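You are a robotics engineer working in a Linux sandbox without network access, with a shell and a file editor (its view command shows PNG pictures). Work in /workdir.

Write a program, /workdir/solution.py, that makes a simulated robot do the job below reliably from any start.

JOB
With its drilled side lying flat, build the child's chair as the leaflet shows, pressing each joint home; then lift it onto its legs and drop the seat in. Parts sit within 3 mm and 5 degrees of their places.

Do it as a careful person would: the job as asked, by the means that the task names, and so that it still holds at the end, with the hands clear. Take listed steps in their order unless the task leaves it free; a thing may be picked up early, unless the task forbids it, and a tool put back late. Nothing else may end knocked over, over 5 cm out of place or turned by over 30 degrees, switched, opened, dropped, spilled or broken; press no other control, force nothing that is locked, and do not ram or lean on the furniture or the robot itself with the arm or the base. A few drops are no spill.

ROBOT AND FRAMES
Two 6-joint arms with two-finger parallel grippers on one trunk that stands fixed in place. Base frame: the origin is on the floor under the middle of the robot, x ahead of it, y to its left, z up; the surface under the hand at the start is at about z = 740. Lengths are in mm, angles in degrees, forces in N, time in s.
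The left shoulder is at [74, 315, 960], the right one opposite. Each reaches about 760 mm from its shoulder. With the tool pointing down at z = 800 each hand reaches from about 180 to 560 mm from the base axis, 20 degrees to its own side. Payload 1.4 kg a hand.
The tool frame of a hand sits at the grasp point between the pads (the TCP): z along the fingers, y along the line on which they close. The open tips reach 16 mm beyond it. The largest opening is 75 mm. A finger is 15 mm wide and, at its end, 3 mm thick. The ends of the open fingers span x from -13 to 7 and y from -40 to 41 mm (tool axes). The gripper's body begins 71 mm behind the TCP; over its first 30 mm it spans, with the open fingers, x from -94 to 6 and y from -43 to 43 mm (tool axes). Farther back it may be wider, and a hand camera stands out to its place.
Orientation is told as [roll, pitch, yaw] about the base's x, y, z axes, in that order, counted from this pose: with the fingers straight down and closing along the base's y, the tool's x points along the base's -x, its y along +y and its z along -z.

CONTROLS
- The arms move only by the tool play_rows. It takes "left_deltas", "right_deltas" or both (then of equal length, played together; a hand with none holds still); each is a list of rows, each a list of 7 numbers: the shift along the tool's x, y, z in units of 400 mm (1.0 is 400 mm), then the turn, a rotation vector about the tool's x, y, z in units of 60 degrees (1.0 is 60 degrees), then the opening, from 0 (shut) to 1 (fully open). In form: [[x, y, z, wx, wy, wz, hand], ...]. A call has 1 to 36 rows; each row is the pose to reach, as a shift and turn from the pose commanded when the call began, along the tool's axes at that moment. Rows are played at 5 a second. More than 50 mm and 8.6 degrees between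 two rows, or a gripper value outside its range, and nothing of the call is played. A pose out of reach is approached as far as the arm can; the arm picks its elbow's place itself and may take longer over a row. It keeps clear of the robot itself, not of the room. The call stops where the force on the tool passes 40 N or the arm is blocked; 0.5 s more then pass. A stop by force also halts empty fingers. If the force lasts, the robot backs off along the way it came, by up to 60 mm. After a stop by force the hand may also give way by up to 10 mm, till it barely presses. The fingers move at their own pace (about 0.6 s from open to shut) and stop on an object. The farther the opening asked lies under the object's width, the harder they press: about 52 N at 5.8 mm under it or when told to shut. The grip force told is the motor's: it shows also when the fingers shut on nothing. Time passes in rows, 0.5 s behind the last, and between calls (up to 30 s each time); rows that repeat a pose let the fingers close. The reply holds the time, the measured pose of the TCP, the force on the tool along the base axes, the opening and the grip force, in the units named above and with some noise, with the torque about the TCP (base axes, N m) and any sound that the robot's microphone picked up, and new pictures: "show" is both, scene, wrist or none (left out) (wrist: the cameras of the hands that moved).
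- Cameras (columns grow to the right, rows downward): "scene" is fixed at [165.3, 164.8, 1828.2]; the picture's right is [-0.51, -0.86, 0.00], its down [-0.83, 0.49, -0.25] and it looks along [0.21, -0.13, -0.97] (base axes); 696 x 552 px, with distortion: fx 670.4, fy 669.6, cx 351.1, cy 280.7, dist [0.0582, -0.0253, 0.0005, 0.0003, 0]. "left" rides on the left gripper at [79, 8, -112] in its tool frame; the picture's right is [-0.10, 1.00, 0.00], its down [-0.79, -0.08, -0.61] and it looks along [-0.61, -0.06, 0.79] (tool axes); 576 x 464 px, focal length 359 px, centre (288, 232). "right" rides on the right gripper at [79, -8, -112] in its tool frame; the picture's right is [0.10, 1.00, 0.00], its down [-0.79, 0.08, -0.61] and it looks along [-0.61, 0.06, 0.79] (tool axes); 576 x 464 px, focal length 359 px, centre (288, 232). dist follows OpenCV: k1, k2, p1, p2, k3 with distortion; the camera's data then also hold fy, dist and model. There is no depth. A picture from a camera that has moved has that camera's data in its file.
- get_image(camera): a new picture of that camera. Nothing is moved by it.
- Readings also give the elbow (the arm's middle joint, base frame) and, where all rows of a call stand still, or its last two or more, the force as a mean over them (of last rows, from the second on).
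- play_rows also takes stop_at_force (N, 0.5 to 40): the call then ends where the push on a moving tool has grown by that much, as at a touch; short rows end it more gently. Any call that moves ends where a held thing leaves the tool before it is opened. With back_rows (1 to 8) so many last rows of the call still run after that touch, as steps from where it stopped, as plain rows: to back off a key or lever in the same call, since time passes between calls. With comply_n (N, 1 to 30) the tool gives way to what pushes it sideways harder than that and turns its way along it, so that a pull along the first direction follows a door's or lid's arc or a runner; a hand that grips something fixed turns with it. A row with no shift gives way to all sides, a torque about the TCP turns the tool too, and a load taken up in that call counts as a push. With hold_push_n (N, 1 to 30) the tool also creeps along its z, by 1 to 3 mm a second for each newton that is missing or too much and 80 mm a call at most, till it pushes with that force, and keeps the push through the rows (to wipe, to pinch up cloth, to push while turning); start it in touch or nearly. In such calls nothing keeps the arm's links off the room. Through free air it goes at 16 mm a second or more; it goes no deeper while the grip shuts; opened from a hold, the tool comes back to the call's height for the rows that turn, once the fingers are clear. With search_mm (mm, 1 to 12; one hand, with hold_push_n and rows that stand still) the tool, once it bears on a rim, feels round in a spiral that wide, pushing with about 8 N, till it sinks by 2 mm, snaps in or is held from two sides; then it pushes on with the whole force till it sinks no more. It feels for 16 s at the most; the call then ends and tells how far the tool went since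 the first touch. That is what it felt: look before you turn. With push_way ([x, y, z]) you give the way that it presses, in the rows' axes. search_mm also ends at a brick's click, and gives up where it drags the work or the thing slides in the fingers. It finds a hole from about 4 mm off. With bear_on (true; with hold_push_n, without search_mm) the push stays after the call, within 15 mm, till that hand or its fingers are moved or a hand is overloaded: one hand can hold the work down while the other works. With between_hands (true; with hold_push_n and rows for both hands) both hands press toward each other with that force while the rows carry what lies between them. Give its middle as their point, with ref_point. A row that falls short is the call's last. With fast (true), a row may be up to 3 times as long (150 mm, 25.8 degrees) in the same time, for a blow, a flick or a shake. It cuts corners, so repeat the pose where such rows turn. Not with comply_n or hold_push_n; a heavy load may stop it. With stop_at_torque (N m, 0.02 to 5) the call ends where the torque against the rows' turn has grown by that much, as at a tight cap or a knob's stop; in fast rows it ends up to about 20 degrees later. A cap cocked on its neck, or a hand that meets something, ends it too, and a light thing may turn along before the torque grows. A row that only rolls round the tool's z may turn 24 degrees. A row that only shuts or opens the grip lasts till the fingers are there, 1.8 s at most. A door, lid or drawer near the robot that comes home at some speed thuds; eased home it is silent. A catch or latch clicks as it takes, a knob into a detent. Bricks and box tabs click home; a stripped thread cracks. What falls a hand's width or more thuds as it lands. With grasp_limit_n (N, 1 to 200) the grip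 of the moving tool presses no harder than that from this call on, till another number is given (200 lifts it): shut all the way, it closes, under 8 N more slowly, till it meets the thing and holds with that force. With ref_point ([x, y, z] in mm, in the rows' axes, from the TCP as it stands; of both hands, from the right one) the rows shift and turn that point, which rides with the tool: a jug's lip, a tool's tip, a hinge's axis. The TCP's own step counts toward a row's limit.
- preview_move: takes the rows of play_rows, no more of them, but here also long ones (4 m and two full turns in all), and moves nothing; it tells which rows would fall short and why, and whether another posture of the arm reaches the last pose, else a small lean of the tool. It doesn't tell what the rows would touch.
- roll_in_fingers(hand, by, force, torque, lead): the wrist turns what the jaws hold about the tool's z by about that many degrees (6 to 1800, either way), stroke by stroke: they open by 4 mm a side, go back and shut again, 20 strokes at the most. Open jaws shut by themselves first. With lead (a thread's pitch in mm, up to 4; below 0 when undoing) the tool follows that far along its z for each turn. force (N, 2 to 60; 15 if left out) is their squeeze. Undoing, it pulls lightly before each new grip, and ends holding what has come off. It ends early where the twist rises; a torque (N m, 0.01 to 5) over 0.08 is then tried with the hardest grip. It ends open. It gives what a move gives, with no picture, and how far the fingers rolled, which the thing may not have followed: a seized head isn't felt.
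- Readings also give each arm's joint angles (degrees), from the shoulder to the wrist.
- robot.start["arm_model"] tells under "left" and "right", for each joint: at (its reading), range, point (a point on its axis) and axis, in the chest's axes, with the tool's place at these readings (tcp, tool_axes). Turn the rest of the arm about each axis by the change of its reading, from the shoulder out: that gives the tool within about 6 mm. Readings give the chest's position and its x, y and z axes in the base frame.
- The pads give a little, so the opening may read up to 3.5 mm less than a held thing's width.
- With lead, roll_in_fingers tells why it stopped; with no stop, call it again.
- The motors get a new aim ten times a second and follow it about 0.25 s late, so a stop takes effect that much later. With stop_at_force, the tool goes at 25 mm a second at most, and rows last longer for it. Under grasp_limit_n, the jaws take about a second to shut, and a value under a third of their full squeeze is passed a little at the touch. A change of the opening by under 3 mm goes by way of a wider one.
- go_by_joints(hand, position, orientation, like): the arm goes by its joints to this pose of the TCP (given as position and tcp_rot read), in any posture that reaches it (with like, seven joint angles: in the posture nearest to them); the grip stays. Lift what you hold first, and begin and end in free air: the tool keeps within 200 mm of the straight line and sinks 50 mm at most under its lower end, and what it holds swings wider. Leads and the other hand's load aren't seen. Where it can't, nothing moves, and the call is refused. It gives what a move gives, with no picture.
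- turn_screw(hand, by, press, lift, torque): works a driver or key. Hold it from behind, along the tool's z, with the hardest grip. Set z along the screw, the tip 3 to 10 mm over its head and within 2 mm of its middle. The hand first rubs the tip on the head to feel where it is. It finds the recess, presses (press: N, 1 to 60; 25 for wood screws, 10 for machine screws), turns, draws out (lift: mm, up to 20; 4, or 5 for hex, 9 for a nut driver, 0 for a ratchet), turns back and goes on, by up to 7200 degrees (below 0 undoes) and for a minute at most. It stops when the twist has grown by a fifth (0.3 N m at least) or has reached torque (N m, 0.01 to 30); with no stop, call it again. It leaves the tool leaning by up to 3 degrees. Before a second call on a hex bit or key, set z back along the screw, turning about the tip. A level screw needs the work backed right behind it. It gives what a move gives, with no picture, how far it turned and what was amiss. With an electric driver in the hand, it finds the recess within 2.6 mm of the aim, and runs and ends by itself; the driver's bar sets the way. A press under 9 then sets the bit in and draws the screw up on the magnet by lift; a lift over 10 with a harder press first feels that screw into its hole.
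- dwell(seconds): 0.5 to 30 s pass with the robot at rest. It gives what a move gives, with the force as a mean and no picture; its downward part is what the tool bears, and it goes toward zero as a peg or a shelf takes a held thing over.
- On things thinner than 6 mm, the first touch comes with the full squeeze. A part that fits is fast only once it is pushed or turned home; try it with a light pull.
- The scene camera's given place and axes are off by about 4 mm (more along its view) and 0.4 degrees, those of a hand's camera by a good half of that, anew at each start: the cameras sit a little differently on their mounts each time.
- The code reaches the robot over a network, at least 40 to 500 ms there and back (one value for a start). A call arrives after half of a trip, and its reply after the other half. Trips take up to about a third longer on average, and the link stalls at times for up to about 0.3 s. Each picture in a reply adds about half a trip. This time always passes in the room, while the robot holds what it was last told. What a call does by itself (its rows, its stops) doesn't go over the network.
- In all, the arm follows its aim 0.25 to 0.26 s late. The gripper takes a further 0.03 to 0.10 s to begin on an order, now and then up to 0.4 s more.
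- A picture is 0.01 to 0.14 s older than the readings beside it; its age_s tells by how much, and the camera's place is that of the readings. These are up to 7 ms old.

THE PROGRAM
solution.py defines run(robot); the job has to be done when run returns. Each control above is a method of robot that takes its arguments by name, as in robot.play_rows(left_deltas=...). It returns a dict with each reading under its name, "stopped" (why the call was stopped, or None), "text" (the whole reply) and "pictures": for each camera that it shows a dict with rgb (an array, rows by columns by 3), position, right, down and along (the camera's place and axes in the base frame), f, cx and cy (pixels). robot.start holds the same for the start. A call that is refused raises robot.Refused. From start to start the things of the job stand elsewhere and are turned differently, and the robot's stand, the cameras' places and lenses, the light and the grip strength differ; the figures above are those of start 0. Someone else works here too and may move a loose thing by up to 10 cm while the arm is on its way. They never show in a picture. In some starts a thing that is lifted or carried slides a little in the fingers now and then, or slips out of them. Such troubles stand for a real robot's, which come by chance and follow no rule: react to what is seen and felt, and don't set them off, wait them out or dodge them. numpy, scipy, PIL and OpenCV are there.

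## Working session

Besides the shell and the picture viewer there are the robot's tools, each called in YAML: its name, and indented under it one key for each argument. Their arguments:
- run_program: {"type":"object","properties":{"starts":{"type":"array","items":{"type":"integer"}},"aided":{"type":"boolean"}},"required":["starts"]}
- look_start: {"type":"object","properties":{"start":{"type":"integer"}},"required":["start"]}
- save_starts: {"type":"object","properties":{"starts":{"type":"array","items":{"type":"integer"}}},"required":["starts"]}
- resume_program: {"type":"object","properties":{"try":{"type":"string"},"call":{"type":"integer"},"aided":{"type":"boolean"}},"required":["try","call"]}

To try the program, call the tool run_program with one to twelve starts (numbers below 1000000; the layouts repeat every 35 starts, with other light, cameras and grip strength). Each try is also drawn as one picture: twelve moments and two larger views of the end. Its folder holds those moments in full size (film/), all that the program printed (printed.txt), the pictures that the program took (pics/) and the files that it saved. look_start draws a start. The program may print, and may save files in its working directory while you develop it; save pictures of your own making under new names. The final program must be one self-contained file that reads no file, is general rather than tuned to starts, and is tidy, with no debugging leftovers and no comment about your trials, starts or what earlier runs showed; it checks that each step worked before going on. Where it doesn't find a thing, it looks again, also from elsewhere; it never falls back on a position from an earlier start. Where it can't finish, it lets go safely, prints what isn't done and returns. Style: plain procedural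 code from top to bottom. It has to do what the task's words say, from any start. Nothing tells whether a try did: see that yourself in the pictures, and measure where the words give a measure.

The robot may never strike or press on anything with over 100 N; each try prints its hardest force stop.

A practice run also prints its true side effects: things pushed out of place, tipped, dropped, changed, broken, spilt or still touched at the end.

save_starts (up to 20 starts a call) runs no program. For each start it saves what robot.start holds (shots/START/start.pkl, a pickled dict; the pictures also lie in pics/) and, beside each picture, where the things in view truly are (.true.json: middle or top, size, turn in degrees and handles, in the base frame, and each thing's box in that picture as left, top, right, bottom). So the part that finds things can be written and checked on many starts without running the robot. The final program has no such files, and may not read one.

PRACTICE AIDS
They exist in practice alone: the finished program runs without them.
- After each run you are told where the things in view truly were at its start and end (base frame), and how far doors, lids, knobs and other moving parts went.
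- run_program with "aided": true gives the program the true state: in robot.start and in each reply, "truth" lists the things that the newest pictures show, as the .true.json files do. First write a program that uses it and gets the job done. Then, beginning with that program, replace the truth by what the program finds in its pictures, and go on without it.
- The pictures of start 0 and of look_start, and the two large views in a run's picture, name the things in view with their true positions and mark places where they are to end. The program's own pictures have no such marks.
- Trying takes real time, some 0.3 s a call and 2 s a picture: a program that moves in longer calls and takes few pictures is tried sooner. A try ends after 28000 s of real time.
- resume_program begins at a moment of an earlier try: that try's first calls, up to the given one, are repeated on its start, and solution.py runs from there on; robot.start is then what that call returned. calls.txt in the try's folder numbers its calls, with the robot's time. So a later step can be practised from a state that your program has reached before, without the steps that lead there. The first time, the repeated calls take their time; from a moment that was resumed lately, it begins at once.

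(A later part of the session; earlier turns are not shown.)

```bash
cd /workdir; cat src/e_motion.py src/f_look.py
```

```text
# ---------------------------------------------------------------- keeping clear

REST = {hand: np.array([60 * s, -25, 85, 70, 0, 0]) * DEG for hand, s in SIDE.items()}
LEVERS = np.array([550, 550, 450, 300, 250, 170])


def placed(shapes):
    """Solids with their poses and bounding boxes, ready for collision tests."""
    pairs = [(T, s) for T, solids in shapes for s in solids]
    corners = [apply(T, s["corners"]) for T, s in pairs]
    return pairs, np.array([c.min(0) for c in corners]).reshape(-1, 3), np.array([c.max(0) for c in corners]).reshape(-1, 3)


def gap_between(these, those, enough):
    """The least distance between two sets of placed solids, if it is under enough."""
    least = enough
    boxes = np.maximum(these[1][:, None] - those[2], those[1] - these[2][:, None]).max(2)
    for i, j in np.argwhere(boxes < enough):
        if boxes[i, j] < least and least > 0:
            (A, a), (B, b) = these[0][i], those[0][j]
            for M, points, planes in ((inv(B) @ A, a["points"], b["planes"]), (inv(A) @ B, b["points"], a["planes"])):
                planes = planes @ M
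                least = min(least, (planes[:, :3] @ points.T + planes[:, 3:]).max(0).min())
    return least


def obstacles(hand, ignore="", parked=False):
    """All that an arm has to keep clear of, with the other arm as it stands or as it is parked."""
    shapes = [(where(n), THINGS[n]["solids"]) for n in bodies() if not rides_on(n, ignore) and not rides_on(n, hand)]
    other = PARTNER[hand]
    return placed(shapes + (arm_shapes(other, REST[other], 0) if parked else present_arm(other)))


def cargo(carrier):
    """What rides on a hand or a part, the part included, in the carrier's frame."""
    back = inv(where(carrier))
    return [(back @ where(n), THINGS[n]["solids"]) for n in bodies() if rides_on(n, carrier)]


def clearance(hand, q, around, enough, load=(), opening=None):
    """How far the arm at these readings, with its load, stays from the obstacles and the table.
    The fingers and the load may come nearer than the rest, so they count as farther off."""
    if leeway(q) < 0 or np.linalg.norm(forward(hand, q)[:3, 3] - shoulder(hand)) < 180:
        return -1.0
    shapes = arm_shapes(hand, true_joints(hand, q), ARMS[hand]["gap"] if opening is None else opening)
    carried = [(shapes[0][0] @ T, solids) for T, solids in load]
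    least = gap_between(placed(carried), placed(shapes[1:4]), enough) if carried else enough
    for mine, grace in ((placed(shapes[:4]), 0), (placed(shapes[4:] + carried), 7)):
        least = grace + gap_between(mine, around, min(least - grace, mine[1][:, 2].min() - TABLE))
        if least <= grace:
            return -1.0
    return least


def wrench(hand, q):
    """The torque, in N mm, with which a hand's burden tries to turn between the pads."""
    point, weight = ARMS[hand]["burden"]
    return abs(np.cross(point, forward(hand, q)[2, :3])[1]) * weight if weight > 2 else 0


def sweep(a, b):
    """About how far the hand moves between two sets of joint angles."""
    return np.linalg.norm((b - a) * LEVERS, axis=-1)


def joint_line(a, b, step):
    return np.linspace(a, b, int(sweep(a, b) / step) + 2)


def connect(start, goal, free, hints, rounds):
    """Grows random trees of free joint angles from both ends till they meet. Gives the way, or None."""
    trees = [[[start]], [[goal]]]

    def grow(tree, target):
        way = tree[np.argmin(sweep(np.array([way[-1] for way in tree]), target))]
        for q in joint_line(way[-1], target, 20)[1:]:
            if not free(q):
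                return way, False
            way = way + [q]
            tree.append(way)
        return way, True

    for k in range(rounds):
        mine, other = trees[k % 2], trees[1 - k % 2]
        target = mine[RANDOM.integers(len(mine))][-1] + RANDOM.normal(size=6) * RANDOM.choice((25, 80, 200)) / LEVERS
        size = len(mine)
        way, _ = grow(mine, np.clip(hints[k] if k < len(hints) else target, LOW + DEG, HIGH - DEG))
        if len(mine) > size:
            back, met = grow(other, way[-1])
            if met:
                return (way + back[-2::-1])[::1 - 2 * (k % 2)]
    return None


def route(hand, goal):
    """Joint angles to pass through, so that the arm and its load get to the goal without touching."""
    start, around, load = np.clip(ARMS[hand]["q"], LOW, HIGH), obstacles(hand), cargo(hand)
    opening = max(ARMS[hand]["gap"], ARMS[hand]["opening"])
    ends = [(q, clearance(hand, q, around, 30, load, opening)) for q in (start, goal)]
    if ends[1][1] < 0:
        raise Mishap(f"the {hand} arm has no room where it is to go")

    def free(q):
        need = min([margin] + [room - 2 + margin / 200 * sweep(q, end) for end, room in ends])
        return (wrench(hand, q) < max(150, wrench(hand, start) + 50, wrench(hand, goal) + 50)
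                and (need <= 0 or clearance(hand, q, around, max(need, 8), load, opening) >= need))

    hints = [inverse(hand, shift(0, 0, height) @ forward(hand, q)) for height in (50, 120, 220) for q in (start, goal)]
    for margin, rounds in ((28, 250), (20, 500), (14, 1500)):
        way = connect(start, goal, free, [goal, start] + hints + [REST[hand]] * 2, rounds)
        if way:
            corners = [0]
            while corners[-1] < len(way) - 1:
                i = corners[-1]
                leaps = np.unique(np.geomspace(1, len(way) - 1 - i, 9).round().astype(int))[::-1]
                corners.append(next(i + n for n in leaps if n == 1 or all(map(free, RANDOM.permutation(joint_line(way[i], way[i + n], 20))))))
            return [way[i] for i in corners[1:]]
    raise Mishap(f"the {hand} arm finds no free way")


# ---------------------------------------------------------------- moving

TREMOR = np.array([0.35, 0.75, -0.8, 0.55, -0.5, 0.55]) * DEG
HEARD = []


def rows_along(hand, way, pace):
    """Joint aims along a way, at most pace mm apart at the tool, setting off and arriving gently."""
    fine = np.vstack([joint_line(a, b, 20) for a, b in zip(way, way[1:])])
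    poses = [forward(hand, q) for q in fine]
    steps = [max(d, a / DEG * 5.8) for d, a in map(apart, poses, poses[1:])]
    gone = np.r_[0, np.cumsum(steps)]
    n = int(gone[-1] / pace + min(2.5, gone[-1] / 8)) + 1
    speed = np.minimum(np.minimum(np.arange(n), np.arange(n)[::-1]) + 0.6, 2.5)
    return np.array([np.interp(np.cumsum(speed) / speed.sum() * gone[-1], gone, joint) for joint in fine.T]).T


def play(robot, aims, show="none", **options):
    """Plays joint aims for one hand or both. Gives the last reply; its "short" tells whether it ended early."""
    longest = max(len(rows) for rows in aims.values())
    for first in range(0, longest, 36):
        deltas = {}
        for hand, rows in aims.items():
            arm = ARMS[hand]
            part = [rows[min(k, len(rows) - 1)] for k in range(first, min(first + 36, longest))]
            back = inv(forward(hand, arm["aim"]))
            deltas[hand + "_deltas"] = [(untwist(back @ forward(hand, q)) / spread(400, 60)).tolist() + [arm["opening"] / 75]
                                        for q in part]
            arm["aim"] = part[-1]
        reply = robot.play_rows(show=show if first + 36 >= longest else "none", **deltas, **options)
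        take_readings(reply)
        HEARD.extend(["snap"] * reply["text"].count("snap"))
        reply["short"] = bool(reply["stopped"]) or "out of reach" in reply["text"]
        if reply["short"]:
            for hand in aims:
                ARMS[hand]["aim"] = ARMS[hand]["q"]
            break
    return reply


def sag(hand, q, point, weight):
    """How far the soft joints give under a weight at a point of the tool's frame."""
    frames = chain(hand, q)
    return torques(frames, apply(frames[6], point), -UP * weight) / STIFFNESS


def aim_at(hand, q):
    """The aim at which the joints come to rest at these readings, under the hand's burden."""
    return np.clip(q + ARMS[hand]["bias"] - sag(hand, q, *ARMS[hand]["burden"]), LOW + np.array([1, 1, -6, 1, 1, 1]) * DEG, HIGH - DEG)


def travel(robot, hand, goal, show="none"):
    for _ in range(3):
        way, rows = [ARMS[hand]["q"]] + route(hand, goal), [ARMS[hand]["aim"]]
        pace = 38 / (1 + ARMS[hand]["burden"][1] / 4) if ARMS[hand]["holds"] else 44
        for a, b in zip(way, way[1:]):
            rows.extend(rows_along(hand, rows[-1:] + [aim_at(hand, q) for q in joint_line(a, b, 80)[1:]], pace))
        reply = play(robot, {hand: rows[1:] + rows[-1:] * (show != "none")}, show)
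        if not reply["short"]:
            return reply
    raise Mishap(f"the {hand} arm is held up on its way")


def park(robot, hand):
    if np.abs(ARMS[hand]["q"] - REST[hand]).max() > 5 * DEG:
        travel(robot, hand, REST[hand])


def straight(hand, T, pace):
    """Aims that take the tool straight to a pose, by about pace mm a row."""
    A = forward(hand, ARMS[hand]["aim"])
    v = untwist(inv(A) @ forward(hand, aim_at(hand, joints_for(hand, T))))
    n = int((np.linalg.norm(v[:3]) + 200 * np.linalg.norm(v[3:])) / pace) + 2
    return [inverse(hand, A @ twist(v * k / n)) for k in range(1, n + 1)]


def trembling(rows):
    """Adds a dying tremor, which works the joints loose from their friction."""
    sizes = [1.3] * len(rows) + [1.2, 1.1, 1.0, 0.8, 0]
    rows = rows + rows[-1:] * 5
    return [q + TREMOR * size * (-1) ** (len(rows) - k) for k, (q, size) in enumerate(zip(rows, sizes))]


def glide(robot, hand, T, show="none", pace=14):
    rows = straight(hand, T, pace)
    return play(robot, {hand: rows + rows[-1:] * (show != "none")}, show)


def ease(robot, hand, T, show="none", learn=0.0, pace=7):
    """Goes straight and exactly to a pose. In free air it may learn from how far off the joints end."""
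    goal = joints_for(hand, T)
    reply = play(robot, {hand: trembling(straight(hand, T, pace))}, show)
    if not reply["short"]:
        ARMS[hand]["bias"] = np.clip(ARMS[hand]["bias"] + learn * (goal - ARMS[hand]["q"]), -5 * DEG, 5 * DEG)
    note('ease', hand, where(hand)[:3, 3] - T[:3, 3], (ARMS[hand]['q'] - goal) / DEG, 'bias', ARMS[hand]['bias'] / DEG, 'F', ARMS[hand]['force'])  #DEV
    return reply


def set_jaws(robot, hand, opening):
    ARMS[hand]["opening"] = min(opening, 75)
    return play(robot, {hand: [ARMS[hand]["aim"]] * 2})


def press(robot, hand, point, force):
    """Presses straight down through a point that the hand or its load already touches, and lets up again."""
    arm = ARMS[hand]
    rest, give = arm["aim"], sag(hand, arm["q"], apply(inv(where(hand)), point), force)
    rows = list(rows_along(hand, [rest, rest + give], 25))
    play(robot, {hand: rows + rows[-1:] * 5})
    felt = arm["force"][2]
    note('press', force, arm['force'], where(hand)[:3, 3])  #DEV
    play(robot, {hand: rows_along(hand, [arm["aim"], rest], 30)})
    return felt


# ---------------------------------------------------------------- looking around

JOB = {"setbacks": 0}
SURVEY = (((15, -8, 98, 78, 0, 0), (-30, -20, 112, 80, 0, 0)), ((-20, -15, 105, 80, 0, 0), (-3, -20, 112, 80, 0, 0)),
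          ((-50, 0, 90, 75, 0, 0), (-20, 12, 80, 80, 0, 70)), ((-35, 12, 80, 80, 0, 70), (-25, 12, 80, 80, 0, -70)),
          ((-15, 12, 80, 80, 0, -70), (20, -15, 105, 80, 0, 0)), ((60, -25, 85, 70, 0, 0), (45, 5, 85, 75, 0, 0)),
          ((100, -25, 85, 70, 0, 0), (-100, -25, 85, 70, 0, 0)), ((0, -40, 100, 80, 0, 0), (0, -40, 100, 80, 0, 0)))


def picture(robot, camera):
    return make_view(camera, robot.get_image(camera=camera)["pictures"][camera])


def view_in(reply, camera):
    return make_view(camera, reply["pictures"][camera])


def viewpoint(hand, points, distance, way):
    """Joint readings from which a hand's camera sees the points unhindered, looking about along way."""
    target, options = np.mean(points, axis=0), []
    for _ in range(700):
        yaw, lean, roll = RANDOM.uniform((-70, -25, -100), (70, 75, 100)) * DEG
        T, far = tool_pose((0, 0, 0), bearing(hand, target) + yaw, lean, roll), distance * RANDOM.uniform(0.95, 1.45) ** 2
        sight = T[:3, :3] @ (-0.34, 0, 0.94)
        T[:3, 3] = target - far * sight - T[:3, :3] @ camera_mount(hand)[:3, 3]
        q = inverse(hand, T)
        if leeway(q) > 6 * DEG:
            cost = np.linalg.norm(sight - way) + np.log(far) + 0.08 * np.abs(q - ARMS[hand]["q"]).sum()
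            options.append((cost, T, target - far * sight))
    around = obstacles(hand)
    shapes = [(where(n), THINGS[n]["solids"]) for n in bodies()] + present_arm(PARTNER[hand])
    for _, T, eye in sorted(options, key=lambda option: option[0]):
        q = joints_for(hand, T)
        if (cast(shapes, eye, points - eye)[0] > 0.93).mean() > 0.7 and clearance(hand, q, around, 55, cargo(hand)) >= 55:
            return q
    return None


def downward(yaw, dip):
    return np.array([np.cos(yaw) * np.cos(dip), np.sin(yaw) * np.cos(dip), -np.sin(dip)])


def look_at(robot, hand, points, distance, swerve=0.0, dip=55 * DEG):
    """Takes a hand's camera to where it sees the points. Gives the view, or None."""
    points = np.atleast_2d(points)
    q = viewpoint(hand, points, distance, downward(bearing(hand, points[0]) + swerve, dip))
    return None if q is None else view_in(travel(robot, hand, q, "wrist"), hand)


def discover(views, name, solids, rests, turn, allowed):
    """Enters a thing where the views show it, unless it is known already."""
    if name not in bodies():
        put(name, np.eye(4), np.zeros(6), solids=solids)
        T = best_fit(views, name, rests, turn, allowed)
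        if T is None:
            THINGS[name]["lost"] = True
        else:
            put(name, T, lying(6, 1.5))
    return name in bodies()


def convex(mask):
    image = np.zeros(mask.shape, np.uint8)
    cv2.fillConvexPoly(image, cv2.convexHull(cv2.findNonZero(mask.astype(np.uint8))), 1)
    return image > 0


def calibrate(replies):
    """Learns from the wrist pictures of earlier replies, beginning with those that show the most."""
    shots = []
    for reply, hand in itertools.product(replies, SIDE):
        take_readings(reply)
        view = view_in(reply, hand)
        if THINGS[hand + " camera"].get("sighted", 0) < 3:
            THINGS[hand + " camera"]["sighted"] = THINGS[hand + " camera"].get("sighted", 0) + sight_fingers(view)
        shots.append((outline(view, parts_known())["weight"].sum(), reply, view))
    for _, reply, view in sorted(shots, key=lambda shot: -shot[0]):
        take_readings(reply)
        track(view)
    take_readings(replies[-1])
    return [view for _, _, view in shots]


def plug_marks(views, name):
    """How pale a frame is at its holes: plugs show on the side that has none."""
    pale = []
    for view in views:
        seen, pixels = in_picture(view, apply(inv(view["T"]) @ where(name), np.c_[HOLES, np.full(6, 9)][None]))
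        pale.extend(sample(view["kinds"], pixels)[seen & (sample(view["hidden"].astype(np.uint8), pixels) == 0), PALE])
    return np.mean(pale)


def enter_dowels(views):
    """The tray is nearly square: its dowels tell which way it lies."""
    def wood(T):
        masks = [silhouette(view, [(T @ shift(x, y, 25), DOWEL) for x, y in SOCKETS]) & ~view["hidden"] for view in views]
        return sum((view["kinds"][..., 3] * mask).sum() for view, mask in zip(views, masks)) / sum(m.sum() for m in masks)

    note('tray', [wood(where("tray") @ S) for S in turns(4)[:2]])  #DEV
    put("tray", max((where("tray") @ S for S in turns(4)[:2]), key=wood), lying(3, 1))
    for k, (x, y) in enumerate(SOCKETS):
        put(f"dowel {k}", shift(x, y, 25), spread(0.3, 0.5), "tray", DOWEL)


def enter_room(mat):
    """Notes the table's near edge and fences off all beyond the parts that is not bare mat."""
    parts = grown(footprint([(where(n), THINGS[n]["solids"]) for n in parts_known()]), 22)
    free = ~grown(~grown(mat | parts, 8), 8)
    JOB["table"], JOB["edge"] = convex(mat), GRID[np.argmax(mat.sum(1) > 40), 0, 0]
    first = np.searchsorted(GRID[:, 0, 0], JOB["edge"] + 150)
    ends = GRID[first + np.argmin(np.vstack([free[first:-1], np.zeros(free.shape[1], bool)]), axis=0), 0, 0]
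    strips = [(ends[k:k + 10].min(), GRID[0, k, 1]) for k in range(0, len(ends), 10) if ends[k:k + 10].min() > JOB["edge"] + 160]
    runs = [np.array(list(run)).T for _, run in itertools.groupby(strips, lambda strip: (strip[0] // 30, strip[1] // 140))]
    fence = [box((x.min(), 900), (y[0], y[-1] + 20), (TABLE, 1000)) for x, y in runs]
    used, foreign = GRID[0, parts.any(0), 1], GRID[0, ~free[first - 40:first + 80].all(0), 1]
    fence += [box((JOB["edge"], 900), y, (TABLE, TABLE + 70))
              for y in ((-900, max(foreign[foreign < used[0]], default=-760)), (min(foreign[foreign > used[-1]], default=660), 900))]
    put("room", np.eye(4), np.zeros(6), solids=fence)
    note('edge', JOB['edge'], [tuple(s['corners'][0, :2].astype(int).tolist()) for s in fence], fence[-2]['corners'][-1, 1])  #DEV


def digest(start, replies):
    """Finds all parts, and the errors of the arms, from the pictures of the survey."""
    scenes = []
    for reply in [start] + replies:
        take_readings(reply)
        scenes.append(view_in(reply, "scene"))
    views = [merged(scenes)]
    for _ in range(2):
        table = convex(mat_map(views))
        for name, solids, height in (("seat", SEAT, 69), ("lower", FRAME, 9), ("upper", FRAME, 9)):
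            discover(views, name, solids, [S @ shift(0, 0, TABLE + height) for S in turns(8)], np.pi / 4, table)
        if not parts_known():
            raise Mishap("no part of the chair is in sight")
        track(views[0])
        views[1:] = calibrate(replies)
        if len(parts_known()) == 3:
            break
    table = convex(mat_map(views))
    discover([v for v in views if v["camera"] != "right"], "tray", TRAY, [shift(0, 0, TABLE)], np.pi / 2, table)
    for k in (4, 5, 0, 1, 2, 3):
        rest = pose(rot(1, np.pi / 2), (0, 0, TABLE + RAIL_WIDTHS[k] / 2))
        discover([v for v in views if v["camera"] != "left"], f"rail {k}", RAILS[RAIL_WIDTHS[k]], [rest], np.pi, table)
    return views


def survey(robot):
    """Looks at the table from several sides, and from further ones if something is missing."""
    begin_belief(robot.start)
    for offset in (0, 12, -12):
        replies = []
        for joints in SURVEY:
            rows = {hand: list(rows_along(hand, [ARMS[hand]["aim"], (q + offset * np.eye(6)[0]) * DEG], 44))
                    for hand, q in zip(SIDE, joints)}
            replies.append(play(robot, {hand: aims + aims[-1:] for hand, aims in rows.items()}, "both"))
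        DEV['survey'] = replies; _pk.dump((robot.start, replies), open('survey.pkl', 'wb'))  #DEV
        views = digest(robot.start, replies)
        missing = [name for name, thing in THINGS.items() if thing["lost"]]
        if not missing:
            break
    else:
        raise Mishap("not found: " + ", ".join(missing))
    conclude(views)


def conclude(views):
    note('plugs', plug_marks(views, "lower"), plug_marks(views, "upper"))  #DEV
    if plug_marks(views, "lower") > plug_marks(views, "upper"):
        THINGS["lower"], THINGS["upper"] = THINGS["upper"], THINGS["lower"]
    for k in range(6):
        relabel(f"rail {k}", pose(rot(0, np.pi * (where(f"rail {k}")[0, 2] > 0))))
    enter_dowels([view for view in views if view["camera"] == "left"])
    enter_room(mat_map(views))
    put("seat stand", where("seat"), np.zeros(6), solids=SEAT_STAND)


def sees(view, name):
    return track(view).get(name, 0) >= 0.5


def look_from_above(robot, point, distance, swerve=0.0):
    """A view of a point from the nearer hand that can have one."""
    for hand in sorted(SIDE, key=lambda hand: np.linalg.norm(point - shoulder(hand))):
        park(robot, PARTNER[hand])
        view = look_at(robot, hand, point + 20 * UP, distance, swerve, 65 * DEG)
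        if view:
            return view
    return picture(robot, "scene")


def ways_to_lie(name):
    """The poses in which a thing may rest, how far it may be turned from these, and its symmetries."""
    solids = THINGS[name]["solids"]
    if solids is DOWEL or name.startswith("rail"):
        rests = [pose(rot(1, np.pi / 2)) @ S for S in turns(4)[:2]] if name.startswith("rail") else [pose(rot(1, np.pi / 2)), np.eye(4)]
        return ([shift(0, 0, TABLE - apply(T, solids[0]["corners"])[:, 2].min()) @ T for T in rests], np.pi,
                [np.eye(4), pose(rot(0, np.pi))])
    if solids is TRAY:
        return [shift(0, 0, TABLE)], np.pi / 2, turns(4)
    return [S @ shift(0, 0, TABLE + (69 if solids is SEAT else 9)) for S in turns(8)], np.pi / 4, turns(1)


def find_again(robot, name, scene):
    """Looks for a loose thing, first about where it was, then all over the table."""
    last, (rests, turn, symmetries) = where(name), ways_to_lie(name)
    views, allowed = [scene], grown(JOB["table"], 20)
    for radius, swerve in ((160, 0), (300, 0.8), (1500, -0.8)):
        views.append(look_from_above(robot, last[:3, 3], 300, swerve))
        track(views[-1])
        T = best_fit(views, name, rests, turn, allowed & (np.linalg.norm(GRID - last[:2, 3], axis=2) < radius))
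        if T is not None:
            put(name, min((T @ S for S in symmetries), key=lambda T: apart(T, last)[1]), lying(4, 2))
            found = sees(look_from_above(robot, T[:3, 3], 230, -swerve), name)
            note('found again', name, found, last[:3, 3], where(name)[:3, 3], truth(name))  #DEV
            if found:
                return
            allowed &= np.linalg.norm(GRID - T[:2, 3], axis=2) > 15
            THINGS[name]["lost"] = True


def review(robot):
    """Looks over the table with the arms out of the way, and finds what is no longer where it was."""
    for hand in SIDE:
        park(robot, hand)
    loose = [name for name in parts_known() if THINGS[name]["parent"] is None]
    for name in loose:
        loosen(name, lying(3, 1))
    scene = picture(robot, "scene")
    shares = track(scene)
    for name in loose:
        THINGS[name]["lost"] = THINGS[name]["suspect"] or shares.get(name, 1) < 0.5
    for name in sorted((name for name in THINGS if THINGS[name]["lost"]), key=lambda name: -THINGS[name]["solids"][0]["radius"]):
        find_again(robot, name, scene)
```

```bash
cd /workdir; cat src/g_handle.py
```

```text
# ---------------------------------------------------------------- choosing a grasp

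WOOD = 5.4e-6
SPARE = 17
NO_PLAN = {"cost": np.inf}


def cheapest_first(options):
    return sorted((option for option in options if option[0] < np.inf), key=lambda option: option[0])


def strain(hand, T, centre=None, weight=0):
    """A cost that grows as a pose, with a weight at a centre in the tool's frame, nears the end of the arm's reach."""
    q = inverse(hand, inv(THINGS[hand + " base"]["T"]) @ T) - BELIEF["mean"][ARMS[hand]["at"]][:6]
    free = leeway(q)
    if weight > 2 and free > 0:
        free = min(free, leeway(q - sag(hand, q, centre, weight)) + 2 * DEG)
    return np.inf if free < 3 * DEG else max(0, 1 - free / (25 * DEG)) ** 2


def crowding(hand, T, around, opening):
    """A cost that grows as the arm comes near the obstacles."""
    room = clearance(hand, joints_for(hand, T), around, 22, opening=opening)
    return np.inf if room < 8 else 2 * (1 - room / 22) ** 2


def exits(T):
    """Directions in which open fingers may leave a grasp: back along the tool, or more upward."""
    ways = np.array([up * UP - (1 - up) * T[:3, 2] for up in (0, 0.3, 0.6, 1)])
    return ways / np.linalg.norm(ways, axis=1)[:, None]


def way_out(hand, T, distance):
    around, options = obstacles(hand, parked=True), []
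    for k, way in enumerate(exits(T)):
        poses = [shift(*way * s) @ T for s in np.linspace(0, distance, 5)[1:]]
        costs = [min(strain(hand, P) + 4 * crowding(hand, P, around, ARMS[hand]["opening"]), 20) for P in poses]
        options.append((0.1 * k + np.mean(costs), way))
    return cheapest_first(options)[0][1]


def clear_of_arm(hand, name, T, tool):
    links = arm_shapes(hand, inverse(hand, tool), 0)[1:4]
    return gap_between(placed(links), placed([(T @ S, solids) for S, solids in cargo(name)]), 20) >= 20


def choose(hands, name, grasps, stations, rise):
    """The best way to hold a thing at each of several stations and to raise it there. A grasp is a cost,
    a tool pose in the thing's frame and a width; a station lists costs and poses that would do for the thing."""
    options, load, (centre, weight) = [], placed(cargo(name)), heft(name)
    for hand, (cost, G, width) in itertools.product(hands, grasps):
        ranked, cost = [], cost + 0.5 * JOB["setbacks"] * RANDOM.random()
        for station in stations:
            reached = []
            for c, T in cheapest_first((c + strain(hand, T @ G), T) for c, T in station):
                away = (shift(*way * 50) @ T @ G for way in exits(T @ G))
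                tools = [T @ G, shift(0, 0, rise) @ T @ G, next((P for P in away if strain(hand, P) < 1), None)]
                c += strain(hand, tools[1], apply(inv(G), centre), weight)
                reached.append((np.inf if tools[2] is None else c, T, tools))
            ranked.append(cheapest_first(reached))
            if not ranked[-1]:
                break
        else:
            if gap_between(placed([(G, LINKS[6])]), load, 8) >= 8 and gap_between(placed(fingers(G, width + SPARE)), load, 5) >= 5:
                options.append((cost + sum(poses[0][0] for poses in ranked), ranked,
                                {"name": name, "cost": cost, "hand": hand, "G": G, "width": width, "poses": []}))
    best, around = NO_PLAN, {hand: obstacles(hand, name, parked=True) for hand in hands}
    for bound, ranked, plan in cheapest_first(options):
        for poses in ranked:
            bound -= poses[0][0]
            least, chosen = best["cost"] - bound, None
            for cost, T, tools in poses:
                for P, share in zip(tools, (1, 0.5, 0.5)):
                    if cost < least:
                        cost += share * crowding(plan["hand"], P, around[plan["hand"]], plan["width"] + SPARE)
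                if cost < least and clear_of_arm(plan["hand"], name, T, tools[0]):
                    least, chosen = cost, T
            if chosen is None:
                break
            bound += least
            plan["poses"].append(chosen)
        else:
            best = dict(plan, cost=bound)
    return best


def heft(carrier):
    """The centre of mass and the weight of the wood that rides on a hand or a part."""
    pieces = [(apply(T, s["middle"]), np.ptp(s["corners"], axis=0).prod() * WOOD) for T, solids in cargo(carrier) for s in solids]
    centres, weights = zip(*pieces)
    return np.average(centres, axis=0, weights=weights), sum(weights)


def on_table(points, margin):
    ring = np.array([S[:2, 0] * margin for S in turns(8)])
    cells = np.clip((points[:, None, :2] + ring - GRID[0, 0]) / 2, 0, np.array(GRID.shape[:2]) - 1).astype(int)
    return JOB["table"][tuple(cells.T)].all()


def free_spots(name, spots, gap):
    """Those of the poses at which a thing rests safely on the table, this far from all else and with nothing over it."""
    around, load, centre = obstacles("right", name, parked=True), cargo(name), heft(name)[0]
    for T in spots:
        if on_table(apply(T, [centre]), 50) and all(
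                gap_between(placed([(shift(0, 0, z) @ T @ S, s) for S, s in load]), around, gap) >= gap for z in (0, 45)):
            yield T


# ---------------------------------------------------------------- handling


def support_of(name):
    """The thing on the table that carries this one."""
    while THINGS[name]["parent"] in THINGS:
        name = THINGS[name]["parent"]
    return name


def missed(name):
    THINGS[support_of(name)]["suspect"] = True
    return Mishap(f"{name} is not where it was")


def grasp(robot, plan):
    """Takes hold of a thing as planned. Gives the hand."""
    if plan is NO_PLAN:
        raise Mishap("no arm gets at the part")
    name, hand, G, width = (plan[key] for key in ("name", "hand", "G", "width"))
    note('plan', name, hand, float(plan["cost"]), G[:3, 2], G[:3, 3], *[(joints_for(hand, T @ G) / DEG).round() for T in plan["poses"]])  #DEV
    arm = ARMS[hand]
    park(robot, PARTNER[hand])
    arm["opening"] = min(width + SPARE, 75)
    way = way_out(hand, where(name) @ G, 50)
    reply = travel(robot, hand, joints_for(hand, shift(*way * 50) @ where(name) @ G), "wrist")
    loosen(support_of(name), lying(3, 1))
    if not sees(view_in(reply, hand), name):
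        raise missed(name)
    if not sees(view_in(ease(robot, hand, shift(*way * min(3 * width, 38)) @ where(name) @ G, "wrist", 0.8), hand), name):
        raise missed(name)
    note('doubt', doubt(name, hand, apply(where(name), G[:3, 3])))  #DEV
    if doubt(name, hand, apply(where(name), G[:3, 3])).max() > 2:
        track(picture(robot, "scene"))
        note('doubt2', doubt(name, hand, apply(where(name), G[:3, 3])))  #DEV
        if doubt(name, hand, apply(where(name), G[:3, 3])).max() > 2 and not JOB["setbacks"]:
            raise missed(name)
    for _ in range(3):
        ease(robot, hand, where(name) @ G, learn=0.4)
        if not 1.2 + width / 20 < apart(where(hand), where(name) @ G)[0] < 7:
            break
    if apart(where(hand), where(name) @ G)[0] > 5:
        raise missed(name)
    set_jaws(robot, hand, 0)
    note('grasped', name, arm['gap'], truth(name))  #DEV
    if not width - 4.5 < arm["gap"] < width + 3:
        raise missed(name)
    arm.update({"holds": name, "width": arm["gap"], "empty bias": arm["bias"], "source": (THINGS[name]["parent"], THINGS[name]["T"])})
    attach(name, hand)
    loosen(name, spread((0.4, 1.2, 0.4), 1.5), where(hand))
    return hand


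def check_hold(hand, view):
    """Feels whether the hand still holds its thing, and sees how that sits in the fingers."""
    name = ARMS[hand]["holds"]
    if ARMS[hand]["gap"] < ARMS[hand]["width"] - 3:
        raise Mishap(f"{name} has slipped out of the fingers")
    shares = track(view)
    if shares.get(name, 1) < 0.6:
        loosen(name, spread((6, 0.5, 6), (2, 7, 2)), where(hand))
        note('SLID', name)  #DEV
        shares = track(view)
    return shares


def lift(robot, hand, height):
    """Raises what a hand holds, drawing it out first if something overhangs it."""
    name = ARMS[hand]["holds"]
    ARMS[hand]["burden"] = heft(hand)
    if name.startswith("rail"):
        draws = [shift(-s, 0, 2) for s in range(0, 80, 8)]
        clear = next(free_spots(name, [D @ where(name) for D in draws], 5), where(name))
        if apart(clear, where(name))[0] > 5:
            ease(robot, hand, clear @ inv(THINGS[name]["T"]))
    check_hold(hand, view_in(glide(robot, hand, shift(0, 0, height) @ where(hand), "wrist", 8), hand))
    note('lifted', truth(name), where(hand)[:3, 3], ARMS[hand]['force'], ARMS[hand]['burden'])  #DEV


def release(robot, hand, onto):
    """Lets go of a thing that now rests on another, or on the table, and draws back."""
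    arm = ARMS[hand]
    name, heavy = arm["holds"], arm["burden"][1] > 1.5
    attach(name, onto)
    arm.update(holds=None, burden=(np.zeros(3), 0.0), bias=arm["empty bias"])
    if heavy:
        ease(robot, hand, where(hand))
    set_jaws(robot, hand, arm["width"] + SPARE + 1)
    loosen(name, spread(1, 1))
    return draw_back(robot, hand)


def draw_back(robot, hand):
    return glide(robot, hand, shift(*way_out(hand, where(hand), 50) * 50) @ where(hand), "wrist", 9)


def holding_at(hand, base, S):
    """The tool's pose at which what it holds has the pose S in the frame of base."""
    return where(base) @ S @ inv(THINGS[ARMS[hand]["holds"]]["T"])


def offsets(name, base, S, points):
    """How far points of a thing are from where the pose S in the frame of base has them."""
    return apply(inv(where(base)) @ where(name), points) - apply(S, points)


def bring_near(robot, hand, base, S, watched=None):
    """Carries what a hand holds to the pose S in the frame of base. Gives the camera that watches these points of it."""
    name, watcher = ARMS[hand]["holds"], None
    reply = travel(robot, hand, joints_for(hand, holding_at(hand, base, S)), "wrist")
    loosen(name, spread((2.5, 0.3, 2.5), (0.5, 1.5, 0.5)), where(hand))
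    loosen(support_of(base), lying(3, 1))
    shares = check_hold(hand, view_in(reply, hand))
    if watched is not None:
        points = apply(where(name), watched)
        view = look_at(robot, PARTNER[hand], points, 190 + np.ptp(points, axis=0).max() / 2, dip=35 * DEG) or picture(robot, "scene")
        watcher = view["camera"]
        shares.update(check_hold(hand, view))
    if shares.get(base, 1) < 0.4:
        raise missed(base)
    return watcher


def line_up(robot, hand, base, S, tips, watcher, axes=(0, 1)):
    """Moves what a hand holds till its points tips are seen where the pose S has them, along these axes of base."""
    name = ARMS[hand]["holds"]
    for k in range(5):
        check_hold(hand, view_in(ease(robot, hand, holding_at(hand, base, S), "wrist", 0.7), hand))
        if watcher:
            check_hold(hand, picture(robot, watcher))
        note('look', offsets(name, base, S, tips).ravel(), doubt(name, base, apply(where(name), tips[0])), truth(name), truth(base))  #DEV
        if np.linalg.norm(offsets(name, base, S, tips)[:, axes], axis=1).max() < 0.9 + 0.15 * k:
            return


def mate(robot, hand, base, S, tips, depth, watched=None):
    """Lowers what a hand holds to the pose S in the frame of base. Its points tips engage this far above that."""
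    name = ARMS[hand]["holds"]
    watcher = bring_near(robot, hand, base, shift(0, 0, depth + 22) @ S, watched)
    for _ in range(4):
        line_up(robot, hand, base, shift(0, 0, depth + 5) @ S, tips, watcher)
        left = depth + 5
        for height in (depth - 11, -2, -5):
            ease(robot, hand, holding_at(hand, base, shift(0, 0, max(height, left - 18)) @ S), pace=5)
            left = offsets(name, base, S, tips)[:, 2].mean()
            note('entered', offsets(name, base, S, tips).ravel(), truth(name))  #DEV
            if left < 2:
                return
            if left > depth - 1:
                break
    raise Mishap(f"{name} does not go home")


def snap_home(robot, hand, point, forces):
    """Presses harder and harder till a joint is heard to snap."""
    for force in forces:
        if not HEARD:
            press(robot, hand, point, force)
    return bool(HEARD)


def set_down(robot, hand, T):
    """Lays what a hand holds on the table at the pose T."""
    name = ARMS[hand]["holds"]
    reply = travel(robot, hand, joints_for(hand, holding_at(hand, None, shift(0, 0, 38) @ T)), "wrist")
    loosen(name, spread((2.5, 0.3, 2.5), 2), where(hand))
    check_hold(hand, view_in(reply, hand))
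    note('hover', untwist(inv(T) @ where(name)) / spread(1, 1), truth(name))  #DEV
    ease(robot, hand, holding_at(hand, None, shift(0, 0, 20) @ T), learn=0.7)
    ease(robot, hand, holding_at(hand, None, T))
    note('down', untwist(inv(T) @ where(name)) / spread(1, 1), truth(name))  #DEV
    reply = release(robot, hand, None)
    put(name, T, lying(4, 2))
    if not sees(view_in(reply, hand), name):
        raise missed(name)


def carry(robot, plan):
    """Takes a thing from its plan's first station to the second, on the table."""
    hand = grasp(robot, plan)
    lift(robot, hand, 40)
    set_down(robot, hand, plan["poses"][1])
```

```bash
cd /workdir; cat src/h_build.py src/i_run.py
```

```text
# ---------------------------------------------------------------- the drilled side


def frame_grasps():
    """Grasps from above, across the pale rail or a leg of a side frame, about where it balances."""
    spots = [(abs(y + 23) / 30, (-28, y, 1), np.pi / 2, 36) for y in (-38, -23, -8)] + [(0.5, (-64, y, 1), 0, 28) for y in (-96, 96)]
    return [(cost + abs(lean) / 150, tool_pose(point, yaw + flip, lean * DEG) @ shift(0, 0, -10), width)
            for cost, point, yaw, width in spots for flip in (0, np.pi) for lean in range(-50, 51, 10)]


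def awkwardness(T):
    """Nothing if the arms reach all joints of a side frame at this pose."""
    far = np.linalg.norm((apply(T, (*HOLES[5], 0)) - shoulder("right"))[:2])
    near = max(380, JOB["edge"] + 140)
    return max(0, far - 555) / 30 + max(0, near - T[0, 3]) / 12 + max(0, T[0, 3] - 430) / 20 + max(0, abs(heading(T)) / DEG - 8) / 6


def lay_out_side(robot):
    """Brings the drilled side, feet first, to where the arms reach all its holes."""
    while awkwardness(where("lower")) > 0.5:
        now = where("lower")
        spots = [pose(rot(2, yaw * DEG), (x, now[1, 3] + y, TABLE + 9))
                 for x in range(380, 441, 12) for y in range(-48, 49, 8) for yaw in (0, 3, -3, 7, -7, 12, -12, 18, -18, 25, -25)]
        spots = list(free_spots("lower", [T for T in spots if awkwardness(T) < awkwardness(now) - 0.4], 9))
        station = [(awkwardness(T) + abs(heading(T)) + cost, T)
                   for cost, some in ((0, free_spots("lower", spots, 20)), (0.4, spots)) for T in some]
        plan = choose(SIDE, "lower", frame_grasps(), [[(0, now)], station], 40)
        if plan is NO_PLAN:
            return
        carry(robot, plan)


# ---------------------------------------------------------------- dowels


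def rail_place(k):
    return shift(*HOLES[k], 119)


def socket(k, top):
    """The part that has a hole, a dowel's pose in it, and its depth."""
    return (f"rail {k}", shift(0, 0, 104), 26) if top else ("lower", shift(*HOLES[k], 15), 14)


def dowel_in(hole):
    base, S, _ = hole
    return next((name for name in bodies() if THINGS[name]["solids"] is DOWEL and THINGS[name]["parent"] == base
                 and apart(THINGS[name]["T"], S)[0] < 20), None)


def plan_dowel(name, source, hole):
    grasps = [(abs(lean - 25) / 60, tool_pose((0, 0, 18), 0, lean * DEG) @ shift(0, 0, -8), 8) for lean in range(-5, 66, 10)]
    plans = []
    for hand in SIDE:
        stations = [[(0.3 * abs(wrapped(heading(T @ S) - bearing(hand, T[:3, 3]))), T @ S) for S in turns(24)]
                    for T in (source, where(hole[0]) @ hole[1])]
        plans.append(choose([hand], name, grasps, stations, 48))
    return min(plans, key=lambda plan: plan["cost"])


def move_dowel(robot, name, hole):
    base, _, depth = hole
    plan = plan_dowel(name, where(name), hole)
    if plan is NO_PLAN:
        raise Mishap(f"no arm can take {name} to its hole")
    relabel(name, inv(where(name)) @ plan["poses"][0])
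    S = inv(where(base)) @ plan["poses"][1]
    hand = grasp(robot, plan)
    lift(robot, hand, 45)
    mate(robot, hand, base, S, [(0, 0, -20)], depth)
    press(robot, hand, where(name)[:3, 3], 8)
    reply = release(robot, hand, base)
    put(name, S, spread(0.3, 0.5), base)
    loosen("lower", lying(2.5, 0.8))
    shares = track(view_in(reply, hand))
    note('placed', shares.get(name), truth(name), truth('lower'))  #DEV


def fit_dowel(robot, k, top):
    """Puts a dowel in a hole; one that no arm can take there goes by way of another hole."""
    hole = socket(k, top)
    name = min((n for n in bodies() if THINGS[n]["parent"] == "tray"), key=lambda n: where(n)[0, 3] + where(n)[1, 3] / 10)
    direct = plan_dowel(name, where(name), hole)["cost"]
    if direct > 1.8:
        stops = [socket(j, top) for j in range(6) if j != k and not dowel_in(socket(j, top))]
        relays = cheapest_first((max(plan_dowel(name, where(name), stop)["cost"],
                                     plan_dowel(name, where(stop[0]) @ stop[1], hole)["cost"]), stop) for stop in stops)
        if relays and relays[0][0] < direct - 0.6:
            move_dowel(robot, name, relays[0][1])
    move_dowel(robot, name, hole)


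# ---------------------------------------------------------------- rails


def rail_grasps(name, heights, leans):
    """Grasps across a lying rail. The leans are those of the tool once the rail stands."""
    half = THINGS[name]["solids"][0]["corners"].max(0)
    flat = int(abs(where(name)[2, 1]) > 0.7)
    return [(abs(z) / 400, turns(4)[flat] @ tool_pose((min(0, half[flat] - 20), 0, z), 0, lean * DEG, roll), 2 * half[1 - flat])
            for z in heights for lean in leans for roll in (0, np.pi)]


def either_way(T, cost=0.0):
    return [(cost, T @ S) for S in turns(2)]


def plan_squaring(k, T):
    grasps = [(abs(lean) / 100 + 0.1 * (n % 2), tool_pose((0, 0, 102), n * np.pi / 2, lean * DEG), (18, RAIL_WIDTHS[k])[n % 2])
              for n in range(4) for lean in range(-60, 71, 10)]
    ends = [(0.2 * apart(end, T)[1], end) for _, end in either_way(where("lower") @ rail_place(k))]
    return choose(SIDE, f"rail {k}", grasps, [[(0, T)], ends], 0)


def plan_standing(k, sources):
    grasps = rail_grasps(f"rail {k}", (-60, -30, 0, 30, 60, 90), range(35, 116, 10))
    stands = [where("lower") @ rail_place(k) @ S for S in turns(24)[:12]]
    stands = either_way(stands[0]) + cheapest_first(option for T in stands[1:] for option in either_way(T, 0.7 + plan_squaring(k, T)["cost"]))
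    return choose(SIDE, f"rail {k}", grasps, [stands, sources], 50)


def plan_laying(name, spot):
    grasps = [(cost, S @ G, width) for cost, G, width in rail_grasps(name, (-50, 0, 50), range(60, 121, 15)) for S in turns(2)
              if (where(name) @ S)[2, :3] @ G[:3, 2] < 0]
    return choose(SIDE, name, grasps, [[(0, spot)], [(0, where(name))]], 40)


def lay_handier(robot, k, cost_now):
    """Lays a rail where it can be taken up more easily, if there is such a place."""
    name = f"rail {k}"
    now = where(name)
    spots = (pose(rot(2, yaw) @ now[:3, :3], (x, y, now[2, 3]))
             for x, y, yaw in RANDOM.uniform((250, -600, -np.pi), (650, 400, np.pi), (4000, 3)))
    layings = ((plan_laying(name, spot), spot) for spot in free_spots(name, spots, 18))
    layings = list(itertools.islice((pair for pair in layings if pair[0] is not NO_PLAN), 50))
    least = min((plan["cost"] for plan, _ in layings), default=0)
    then = plan_standing(k, [option for plan, spot in layings for option in either_way(spot, 0.5 * (plan["cost"] - least))])
    if then["cost"] < cost_now - 0.8:
        plan, _ = min(layings, key=lambda pair: apart(pair[1], then["poses"][1])[0])
        carry(robot, dict(plan, poses=plan["poses"][::-1]))


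def leave_rail(robot, hand, k):
    """Lets go of a rail on its dowel. Till it has snapped home it may lean and turn."""
    name, reply = f"rail {k}", release(robot, hand, "lower")
    put(name, rail_place(k) @ pose(rot(2, heading(THINGS[name]["T"]))), spread((0.5, 0.5, 0.4), (0.15, 0.15, 3)), "lower")
    THINGS[name]["fast"] = bool(HEARD)
    if not HEARD:
        loosen(name, spread(0.7, 3.5), where(name) @ shift(0, 0, -110))
    loosen("lower", lying(2.5, 0.8))
    seen = sees(view_in(reply, hand), name)
    note('left', HEARD, untwist(inv(rail_place(k)) @ THINGS[name]["T"]) / spread(1, 1), truth(name), truth('lower'))  #DEV
    if not seen:
        raise missed(name)


def askew(name):
    return abs(wrapped(heading(inv(where("lower")) @ where(name)), np.pi))


def stand_rail(robot, k):
    """Stands a rail on its dowel. If it is in line it is pressed home, else let go of before it can snap."""
    name = f"rail {k}"
    plan = plan_standing(k, either_way(where(name)))
    if plan["cost"] > 3.3:
        lay_handier(robot, k, plan["cost"])
        plan = plan_standing(k, either_way(where(name)))
    if plan is NO_PLAN:
        raise Mishap(f"no arm can take {name} to its dowel")
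    relabel(name, inv(where(name)) @ plan["poses"][1])
    S = inv(where("lower")) @ plan["poses"][0]
    hand = grasp(robot, plan)
    lift(robot, hand, 50)
    HEARD.clear()
    mate(robot, hand, "lower", shift(0, 0, 7) @ S, [(0, 0, -110)], 19, [(0, 0, z) for z in (-130, -122, -114)])
    if askew(name) < 2 * DEG:
        ease(robot, hand, holding_at(hand, "lower", S), pace=5)
        snap_home(robot, hand, where(name)[:3, 3], (8, 13))
    leave_rail(robot, hand, k)


def square_rail(robot, k):
    """Takes a standing rail by its top, turns it in line with the leg and presses it home."""
    name = f"rail {k}"
    plan, back = plan_squaring(k, where(name)), inv(where("lower"))
    loosen(name, spread(0, (1.5, 1.5, 1)), where(name) @ shift(0, 0, -110))
    HEARD.clear()
    hand = grasp(robot, plan)
    S = back @ plan["poses"][1]
    ARMS[hand]["burden"] = heft(hand)
    glide(robot, hand, shift(0, 0, 5) @ where(hand))
    for _ in range(3):
        if not HEARD:
            reply = ease(robot, hand, holding_at(hand, "lower", shift(0, 0, 6) @ S), "wrist", pace=10)
            loosen("lower", lying(1.5, 0.5))
            check_hold(hand, view_in(reply, hand))
            note('twisted', untwist(inv(where("lower") @ S) @ where(name)) / spread(1, 1), truth(name), truth('lower'))  #DEV
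            if askew(name) < 1.5 * DEG:
                ease(robot, hand, holding_at(hand, "lower", S), pace=5)
                snap_home(robot, hand, where(name)[:3, 3], (12, 20))
                break
    leave_rail(robot, hand, k)


def fit_rail(robot, k):
    rail = THINGS[f"rail {k}"]
    if rail["parent"] != "lower":
        stand_rail(robot, k)
    if not rail["fast"]:
        square_rail(robot, k)
    if not rail["fast"]:
        raise Mishap(f"rail {k} does not snap home")


# ---------------------------------------------------------------- the second side

UPPER_PLACE = shift(0, 0, 238)


def fit_upper(robot):
    hand = grasp(robot, choose(SIDE, "upper", frame_grasps(), [[(0, where("upper"))], [(0, where("lower") @ UPPER_PLACE)]], 36))
    lift(robot, hand, 50)
    checkpoint('upper held')  #DEV
    HEARD.clear()
    mate(robot, hand, "lower", shift(0, 0, 1) @ UPPER_PLACE, np.c_[HOLES, np.full(6, -9)][[2, 3, 5]], 13, np.c_[HOLES, np.full(6, -25)])
    checkpoint('upper on')  #DEV
    snap_home(robot, hand, where(hand)[:3, 3], (12, 20))
    reply = release(robot, hand, "lower")
    put("upper", UPPER_PLACE, spread((0.5, 0.5, 3), (1, 1, 0.2)), "lower")
    loosen("lower", lying(2.5, 0.8))
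    track(view_in(reply, hand))
    note('upper', HEARD, untwist(inv(UPPER_PLACE) @ THINGS["upper"]["T"]) / spread(1, 1), truth("upper"), truth('lower'))  #DEV


def press_joint(robot, k):
    """Presses the second side down on a rail with shut fingertips."""
    def tips(yaw, lean, height):
        return tool_pose(apply(where("upper"), (*HOLES[k], 9 + height)), yaw, lean) @ shift(-7, 0, -16)

    options = []
    for hand in SIDE:
        around, ahead = obstacles(hand, parked=True), bearing(hand, tips(0, 0, 0)[:3, 3])
        for swerve, lean in itertools.product(np.arange(-30, 31, 15) * DEG, np.arange(5, 66, 10) * DEG):
            T = tips(ahead + swerve, lean, 30)
            options.append((abs(swerve) + abs(lean - 0.25) + strain(hand, T) + crowding(hand, T, around, 0), hand, ahead + swerve, lean))
    if not cheapest_first(options):
        raise Mishap(f"no arm reaches joint {k}")
    _, hand, yaw, lean = cheapest_first(options)[0]
    note('plan', 'joint', hand, float(_), lean / DEG)  #DEV
    park(robot, PARTNER[hand])
    ARMS[hand]["opening"] = 0
    reply = travel(robot, hand, joints_for(hand, tips(yaw, lean, 30)), "wrist")
    loosen("lower", lying(2, 0.6))
    track(view_in(reply, hand))
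    ease(robot, hand, tips(yaw, lean, 0))
    press(robot, hand, apply(where("upper"), (*HOLES[k], 9)), min(24, 12 / np.sin(lean)))
    glide(robot, hand, tips(yaw, lean, 35))
    note('joint', k, HEARD, truth("upper"))  #DEV


# ---------------------------------------------------------------- standing the chair up, and its seat

SEAT_PLACE = pose(np.array([[0, 0, 1], [-1, 0, 0], [0, -1, 0]]), (-1, 1.5, 119))
FEET = np.array(list(itertools.product([-200], (-110, 110), (-9, 247))))


def seat_grasps():
    """Grasps of the seat's front edge that point about at its middle."""
    return [(abs(y) / 300 + abs(swerve), tool_pose((-103, y, -4.5), np.arctan2(-y, 103) + swerve, np.pi / 2, roll), 9)
            for y in (-70, -35, 0, 35, 70) for swerve in (-0.2, 0, 0.2) for roll in (-np.pi / 2, np.pi / 2)]


def seat_tilts():
    """A wrist that cannot lie level takes the seat at a slant; the seat then tips to suit the fingers."""
    return [(dip / 30, where("seat") @ pose(rot(1, dip * DEG), (-103, 0, -4.5)) @ shift(103, 0, 4.5)) for dip in range(0, 25, 6)]


def seat_effort(holds, around, T):
    """The cost of bringing the seat to the chair at the pose T, in the best of these holds."""
    far, near = (T @ shift(20, out, 0) @ SEAT_PLACE for out in (70, 0))
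    options = cheapest_first((cost + sum(strain(hand, S @ G, inv(G)[:3, 3], 3) for S in (far, near)), hand, G) for cost, hand, G in holds)
    return min((cost + crowding(hand, far @ G, around[hand], 26) for cost, hand, G in options[:2]), default=np.inf)


def chair_grasps():
    """Grasps of the chair's seat rails at which its weight does not turn it between the pads."""
    across = [(shift(-28, -34, 238), 36), (pose(rot(0, np.pi), (-28, -34, 0)), 36), (pose(rot(0, -np.pi / 2), (-28, 96, 119)), 36),
              (pose(rot(1, np.pi / 2) @ rot(2, np.pi / 2), (-25, 96, 119)), 18)]
    return [(abs(lean) / 100, S @ tool_pose((0, 0, 0), yaw, lean * DEG), width)
            for S, width in across for yaw in (-np.pi / 2, np.pi / 2) for lean in range(-40, 41, 10)]


def stand_up(robot):
    """Lifts the chair onto its legs, then turns it till a hand can bring the seat."""
    plans = (choose([hand], "seat", [option], [seat_tilts()], 60) for hand in SIDE for option in seat_grasps())
    holds = cheapest_first((plan["cost"], plan["hand"], plan["G"]) for plan in plans if plan is not NO_PLAN)[:12]
    spots = (pose(rot(2, yaw * DEG) @ rot(1, -np.pi / 2), (x, y, TABLE + 200)) @ shift(0, 0, -119)
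             for x in range(300, 740, 30) for y in range(-520, 401, 40) for yaw in range(0, 360, 15))
    spots = [T for T in free_spots("lower", spots, 30) if on_table(apply(T, FEET), 30)]
    around = {hand: obstacles(hand, "lower", parked=True) for hand in SIDE}
    good = cheapest_first((seat_effort(holds, around, T), T) for T in spots)[:30]
    if not good:
        raise Mishap("there is no place for the chair to which an arm can bring the seat")

    def rating(T):
        return min(seat_effort(holds, around, T), good[0][0] + 1.5 + min(np.dot(apart(T, spot), (0.002, 0.8)) for _, spot in good))

    station = [(rating(T), T) for T in spots]
    for _ in range(4):
        now = where("lower")
        limit = rating(now) - 1 if now[2, 0] > 0.9 else np.inf
        plan = choose(SIDE, "lower", chair_grasps(), [[(0, now)], [option for option in station if option[0] < limit]], 30)
        if plan is NO_PLAN and limit < np.inf:
            return
        note('plan', 'chair', apply(plan["poses"][1], (0, 0, 119))[:2], np.arctan2(*plan["poses"][1][1::-1, 1]) / DEG // 1) if plan is not NO_PLAN else 0  #DEV
        carry(robot, plan)
        checkpoint('chair set down')  #DEV


def drop_seat_in(robot):
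    """Slides the seat's notches round the back legs and lowers it onto the rails."""
    plan = choose(SIDE, "seat", seat_grasps(), [seat_tilts()] + [[(0, where("lower") @ shift(24, out, 0) @ SEAT_PLACE)] for out in (0, 30)], 20)
    if plan is NO_PLAN:
        raise Mishap("no arm can take the seat to the chair")
    tilt = inv(where("seat")) @ plan["poses"][0]
    hand = grasp(robot, dict(plan, G=tilt @ plan["G"]))
    relabel("seat", tilt)
    loosen("seat", spread(1, 3), where(hand))
    lift(robot, hand, 50 + 200 * tilt[0, 2])
    corners = np.array([(112, -108, -4), (112, 108, -4), (-78, 0, -4)])
    watcher = bring_near(robot, hand, "lower", shift(45, 65, 0) @ SEAT_PLACE, corners + 10 * UP)
    line_up(robot, hand, "lower", shift(26, 34, 0) @ SEAT_PLACE, corners[:2], watcher, [2])
    checkpoint('seat lined up')  #DEV
    ease(robot, hand, holding_at(hand, "lower", shift(24, 20, 0) @ SEAT_PLACE), pace=4)
    loosen("lower", lying(3, 1))
    line_up(robot, hand, "lower", shift(21, 4, 0) @ SEAT_PLACE, corners, watcher, [2])
    ease(robot, hand, holding_at(hand, "lower", shift(3, 3, 0) @ SEAT_PLACE), pace=4)
    note('seat down', untwist(inv(where("lower") @ SEAT_PLACE) @ where("seat")) / spread(1, 1), truth("seat"))  #DEV
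    reply = release(robot, hand, "lower")
    put("seat", shift(0, 4, 0) @ SEAT_PLACE, spread((4, 4, 2), 1), "lower")
    loosen("lower", lying(3, 1))
    track(picture(robot, watcher))
    track(view_in(reply, hand))
    note('seat left', untwist(inv(SEAT_PLACE) @ THINGS["seat"]["T"]) / spread(1, 1), truth("seat"), truth("lower"))  #DEV


# ---------------------------------------------------------------- the whole job


def empty_hand(robot, hand):
    """Puts back what a hand still holds, or notes that it is gone, and gets the fingers clear."""
    arm = ARMS[hand]
    name = arm["holds"]
    if name and arm["gap"] < arm["width"] - 3:
        attach(name, None)
        THINGS[name]["lost"] = True
        arm.update(holds=None, burden=(np.zeros(3), 0.0))
    elif name:
        base, S = arm["source"]
        if apart(where(name), where(base) @ S)[0] > 15:
            glide(robot, hand, shift(0, 0, 35) @ where(hand), pace=8)
            park(robot, PARTNER[hand])
            if base is None:
                return set_down(robot, hand, S)
            mate(robot, hand, base, S, [(0, 0, -20)], 26 if base.startswith("rail") else 16)
        return release(robot, hand, base)
    arm["bias"] = np.zeros(6)
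    if clearance(hand, arm["q"], obstacles(hand), 18) < 18:
        if arm["opening"] == 0:
            set_jaws(robot, hand, arm["gap"] + 12)
        draw_back(robot, hand)


def persist(robot, step, *arguments):
    """Does a step; where it goes amiss, takes stock and tries again. Tells whether it got done."""
    for JOB["setbacks"] in range(3):
        try:
            if JOB["setbacks"]:
                for hand in SIDE:
                    empty_hand(robot, hand)
            if JOB["setbacks"] or any(thing["suspect"] for thing in THINGS.values()):
                note('REVIEW', [n for n in THINGS if THINGS[n]["suspect"]])  #DEV
                review(robot)
            step(robot, *arguments)
            return True
        except (Mishap, robot.Refused) as trouble:
            print(f"Setback: {trouble}.")
            note('SETBACK', step.__name__, arguments, trouble); checkpoint('setback')  #DEV
    return False
```

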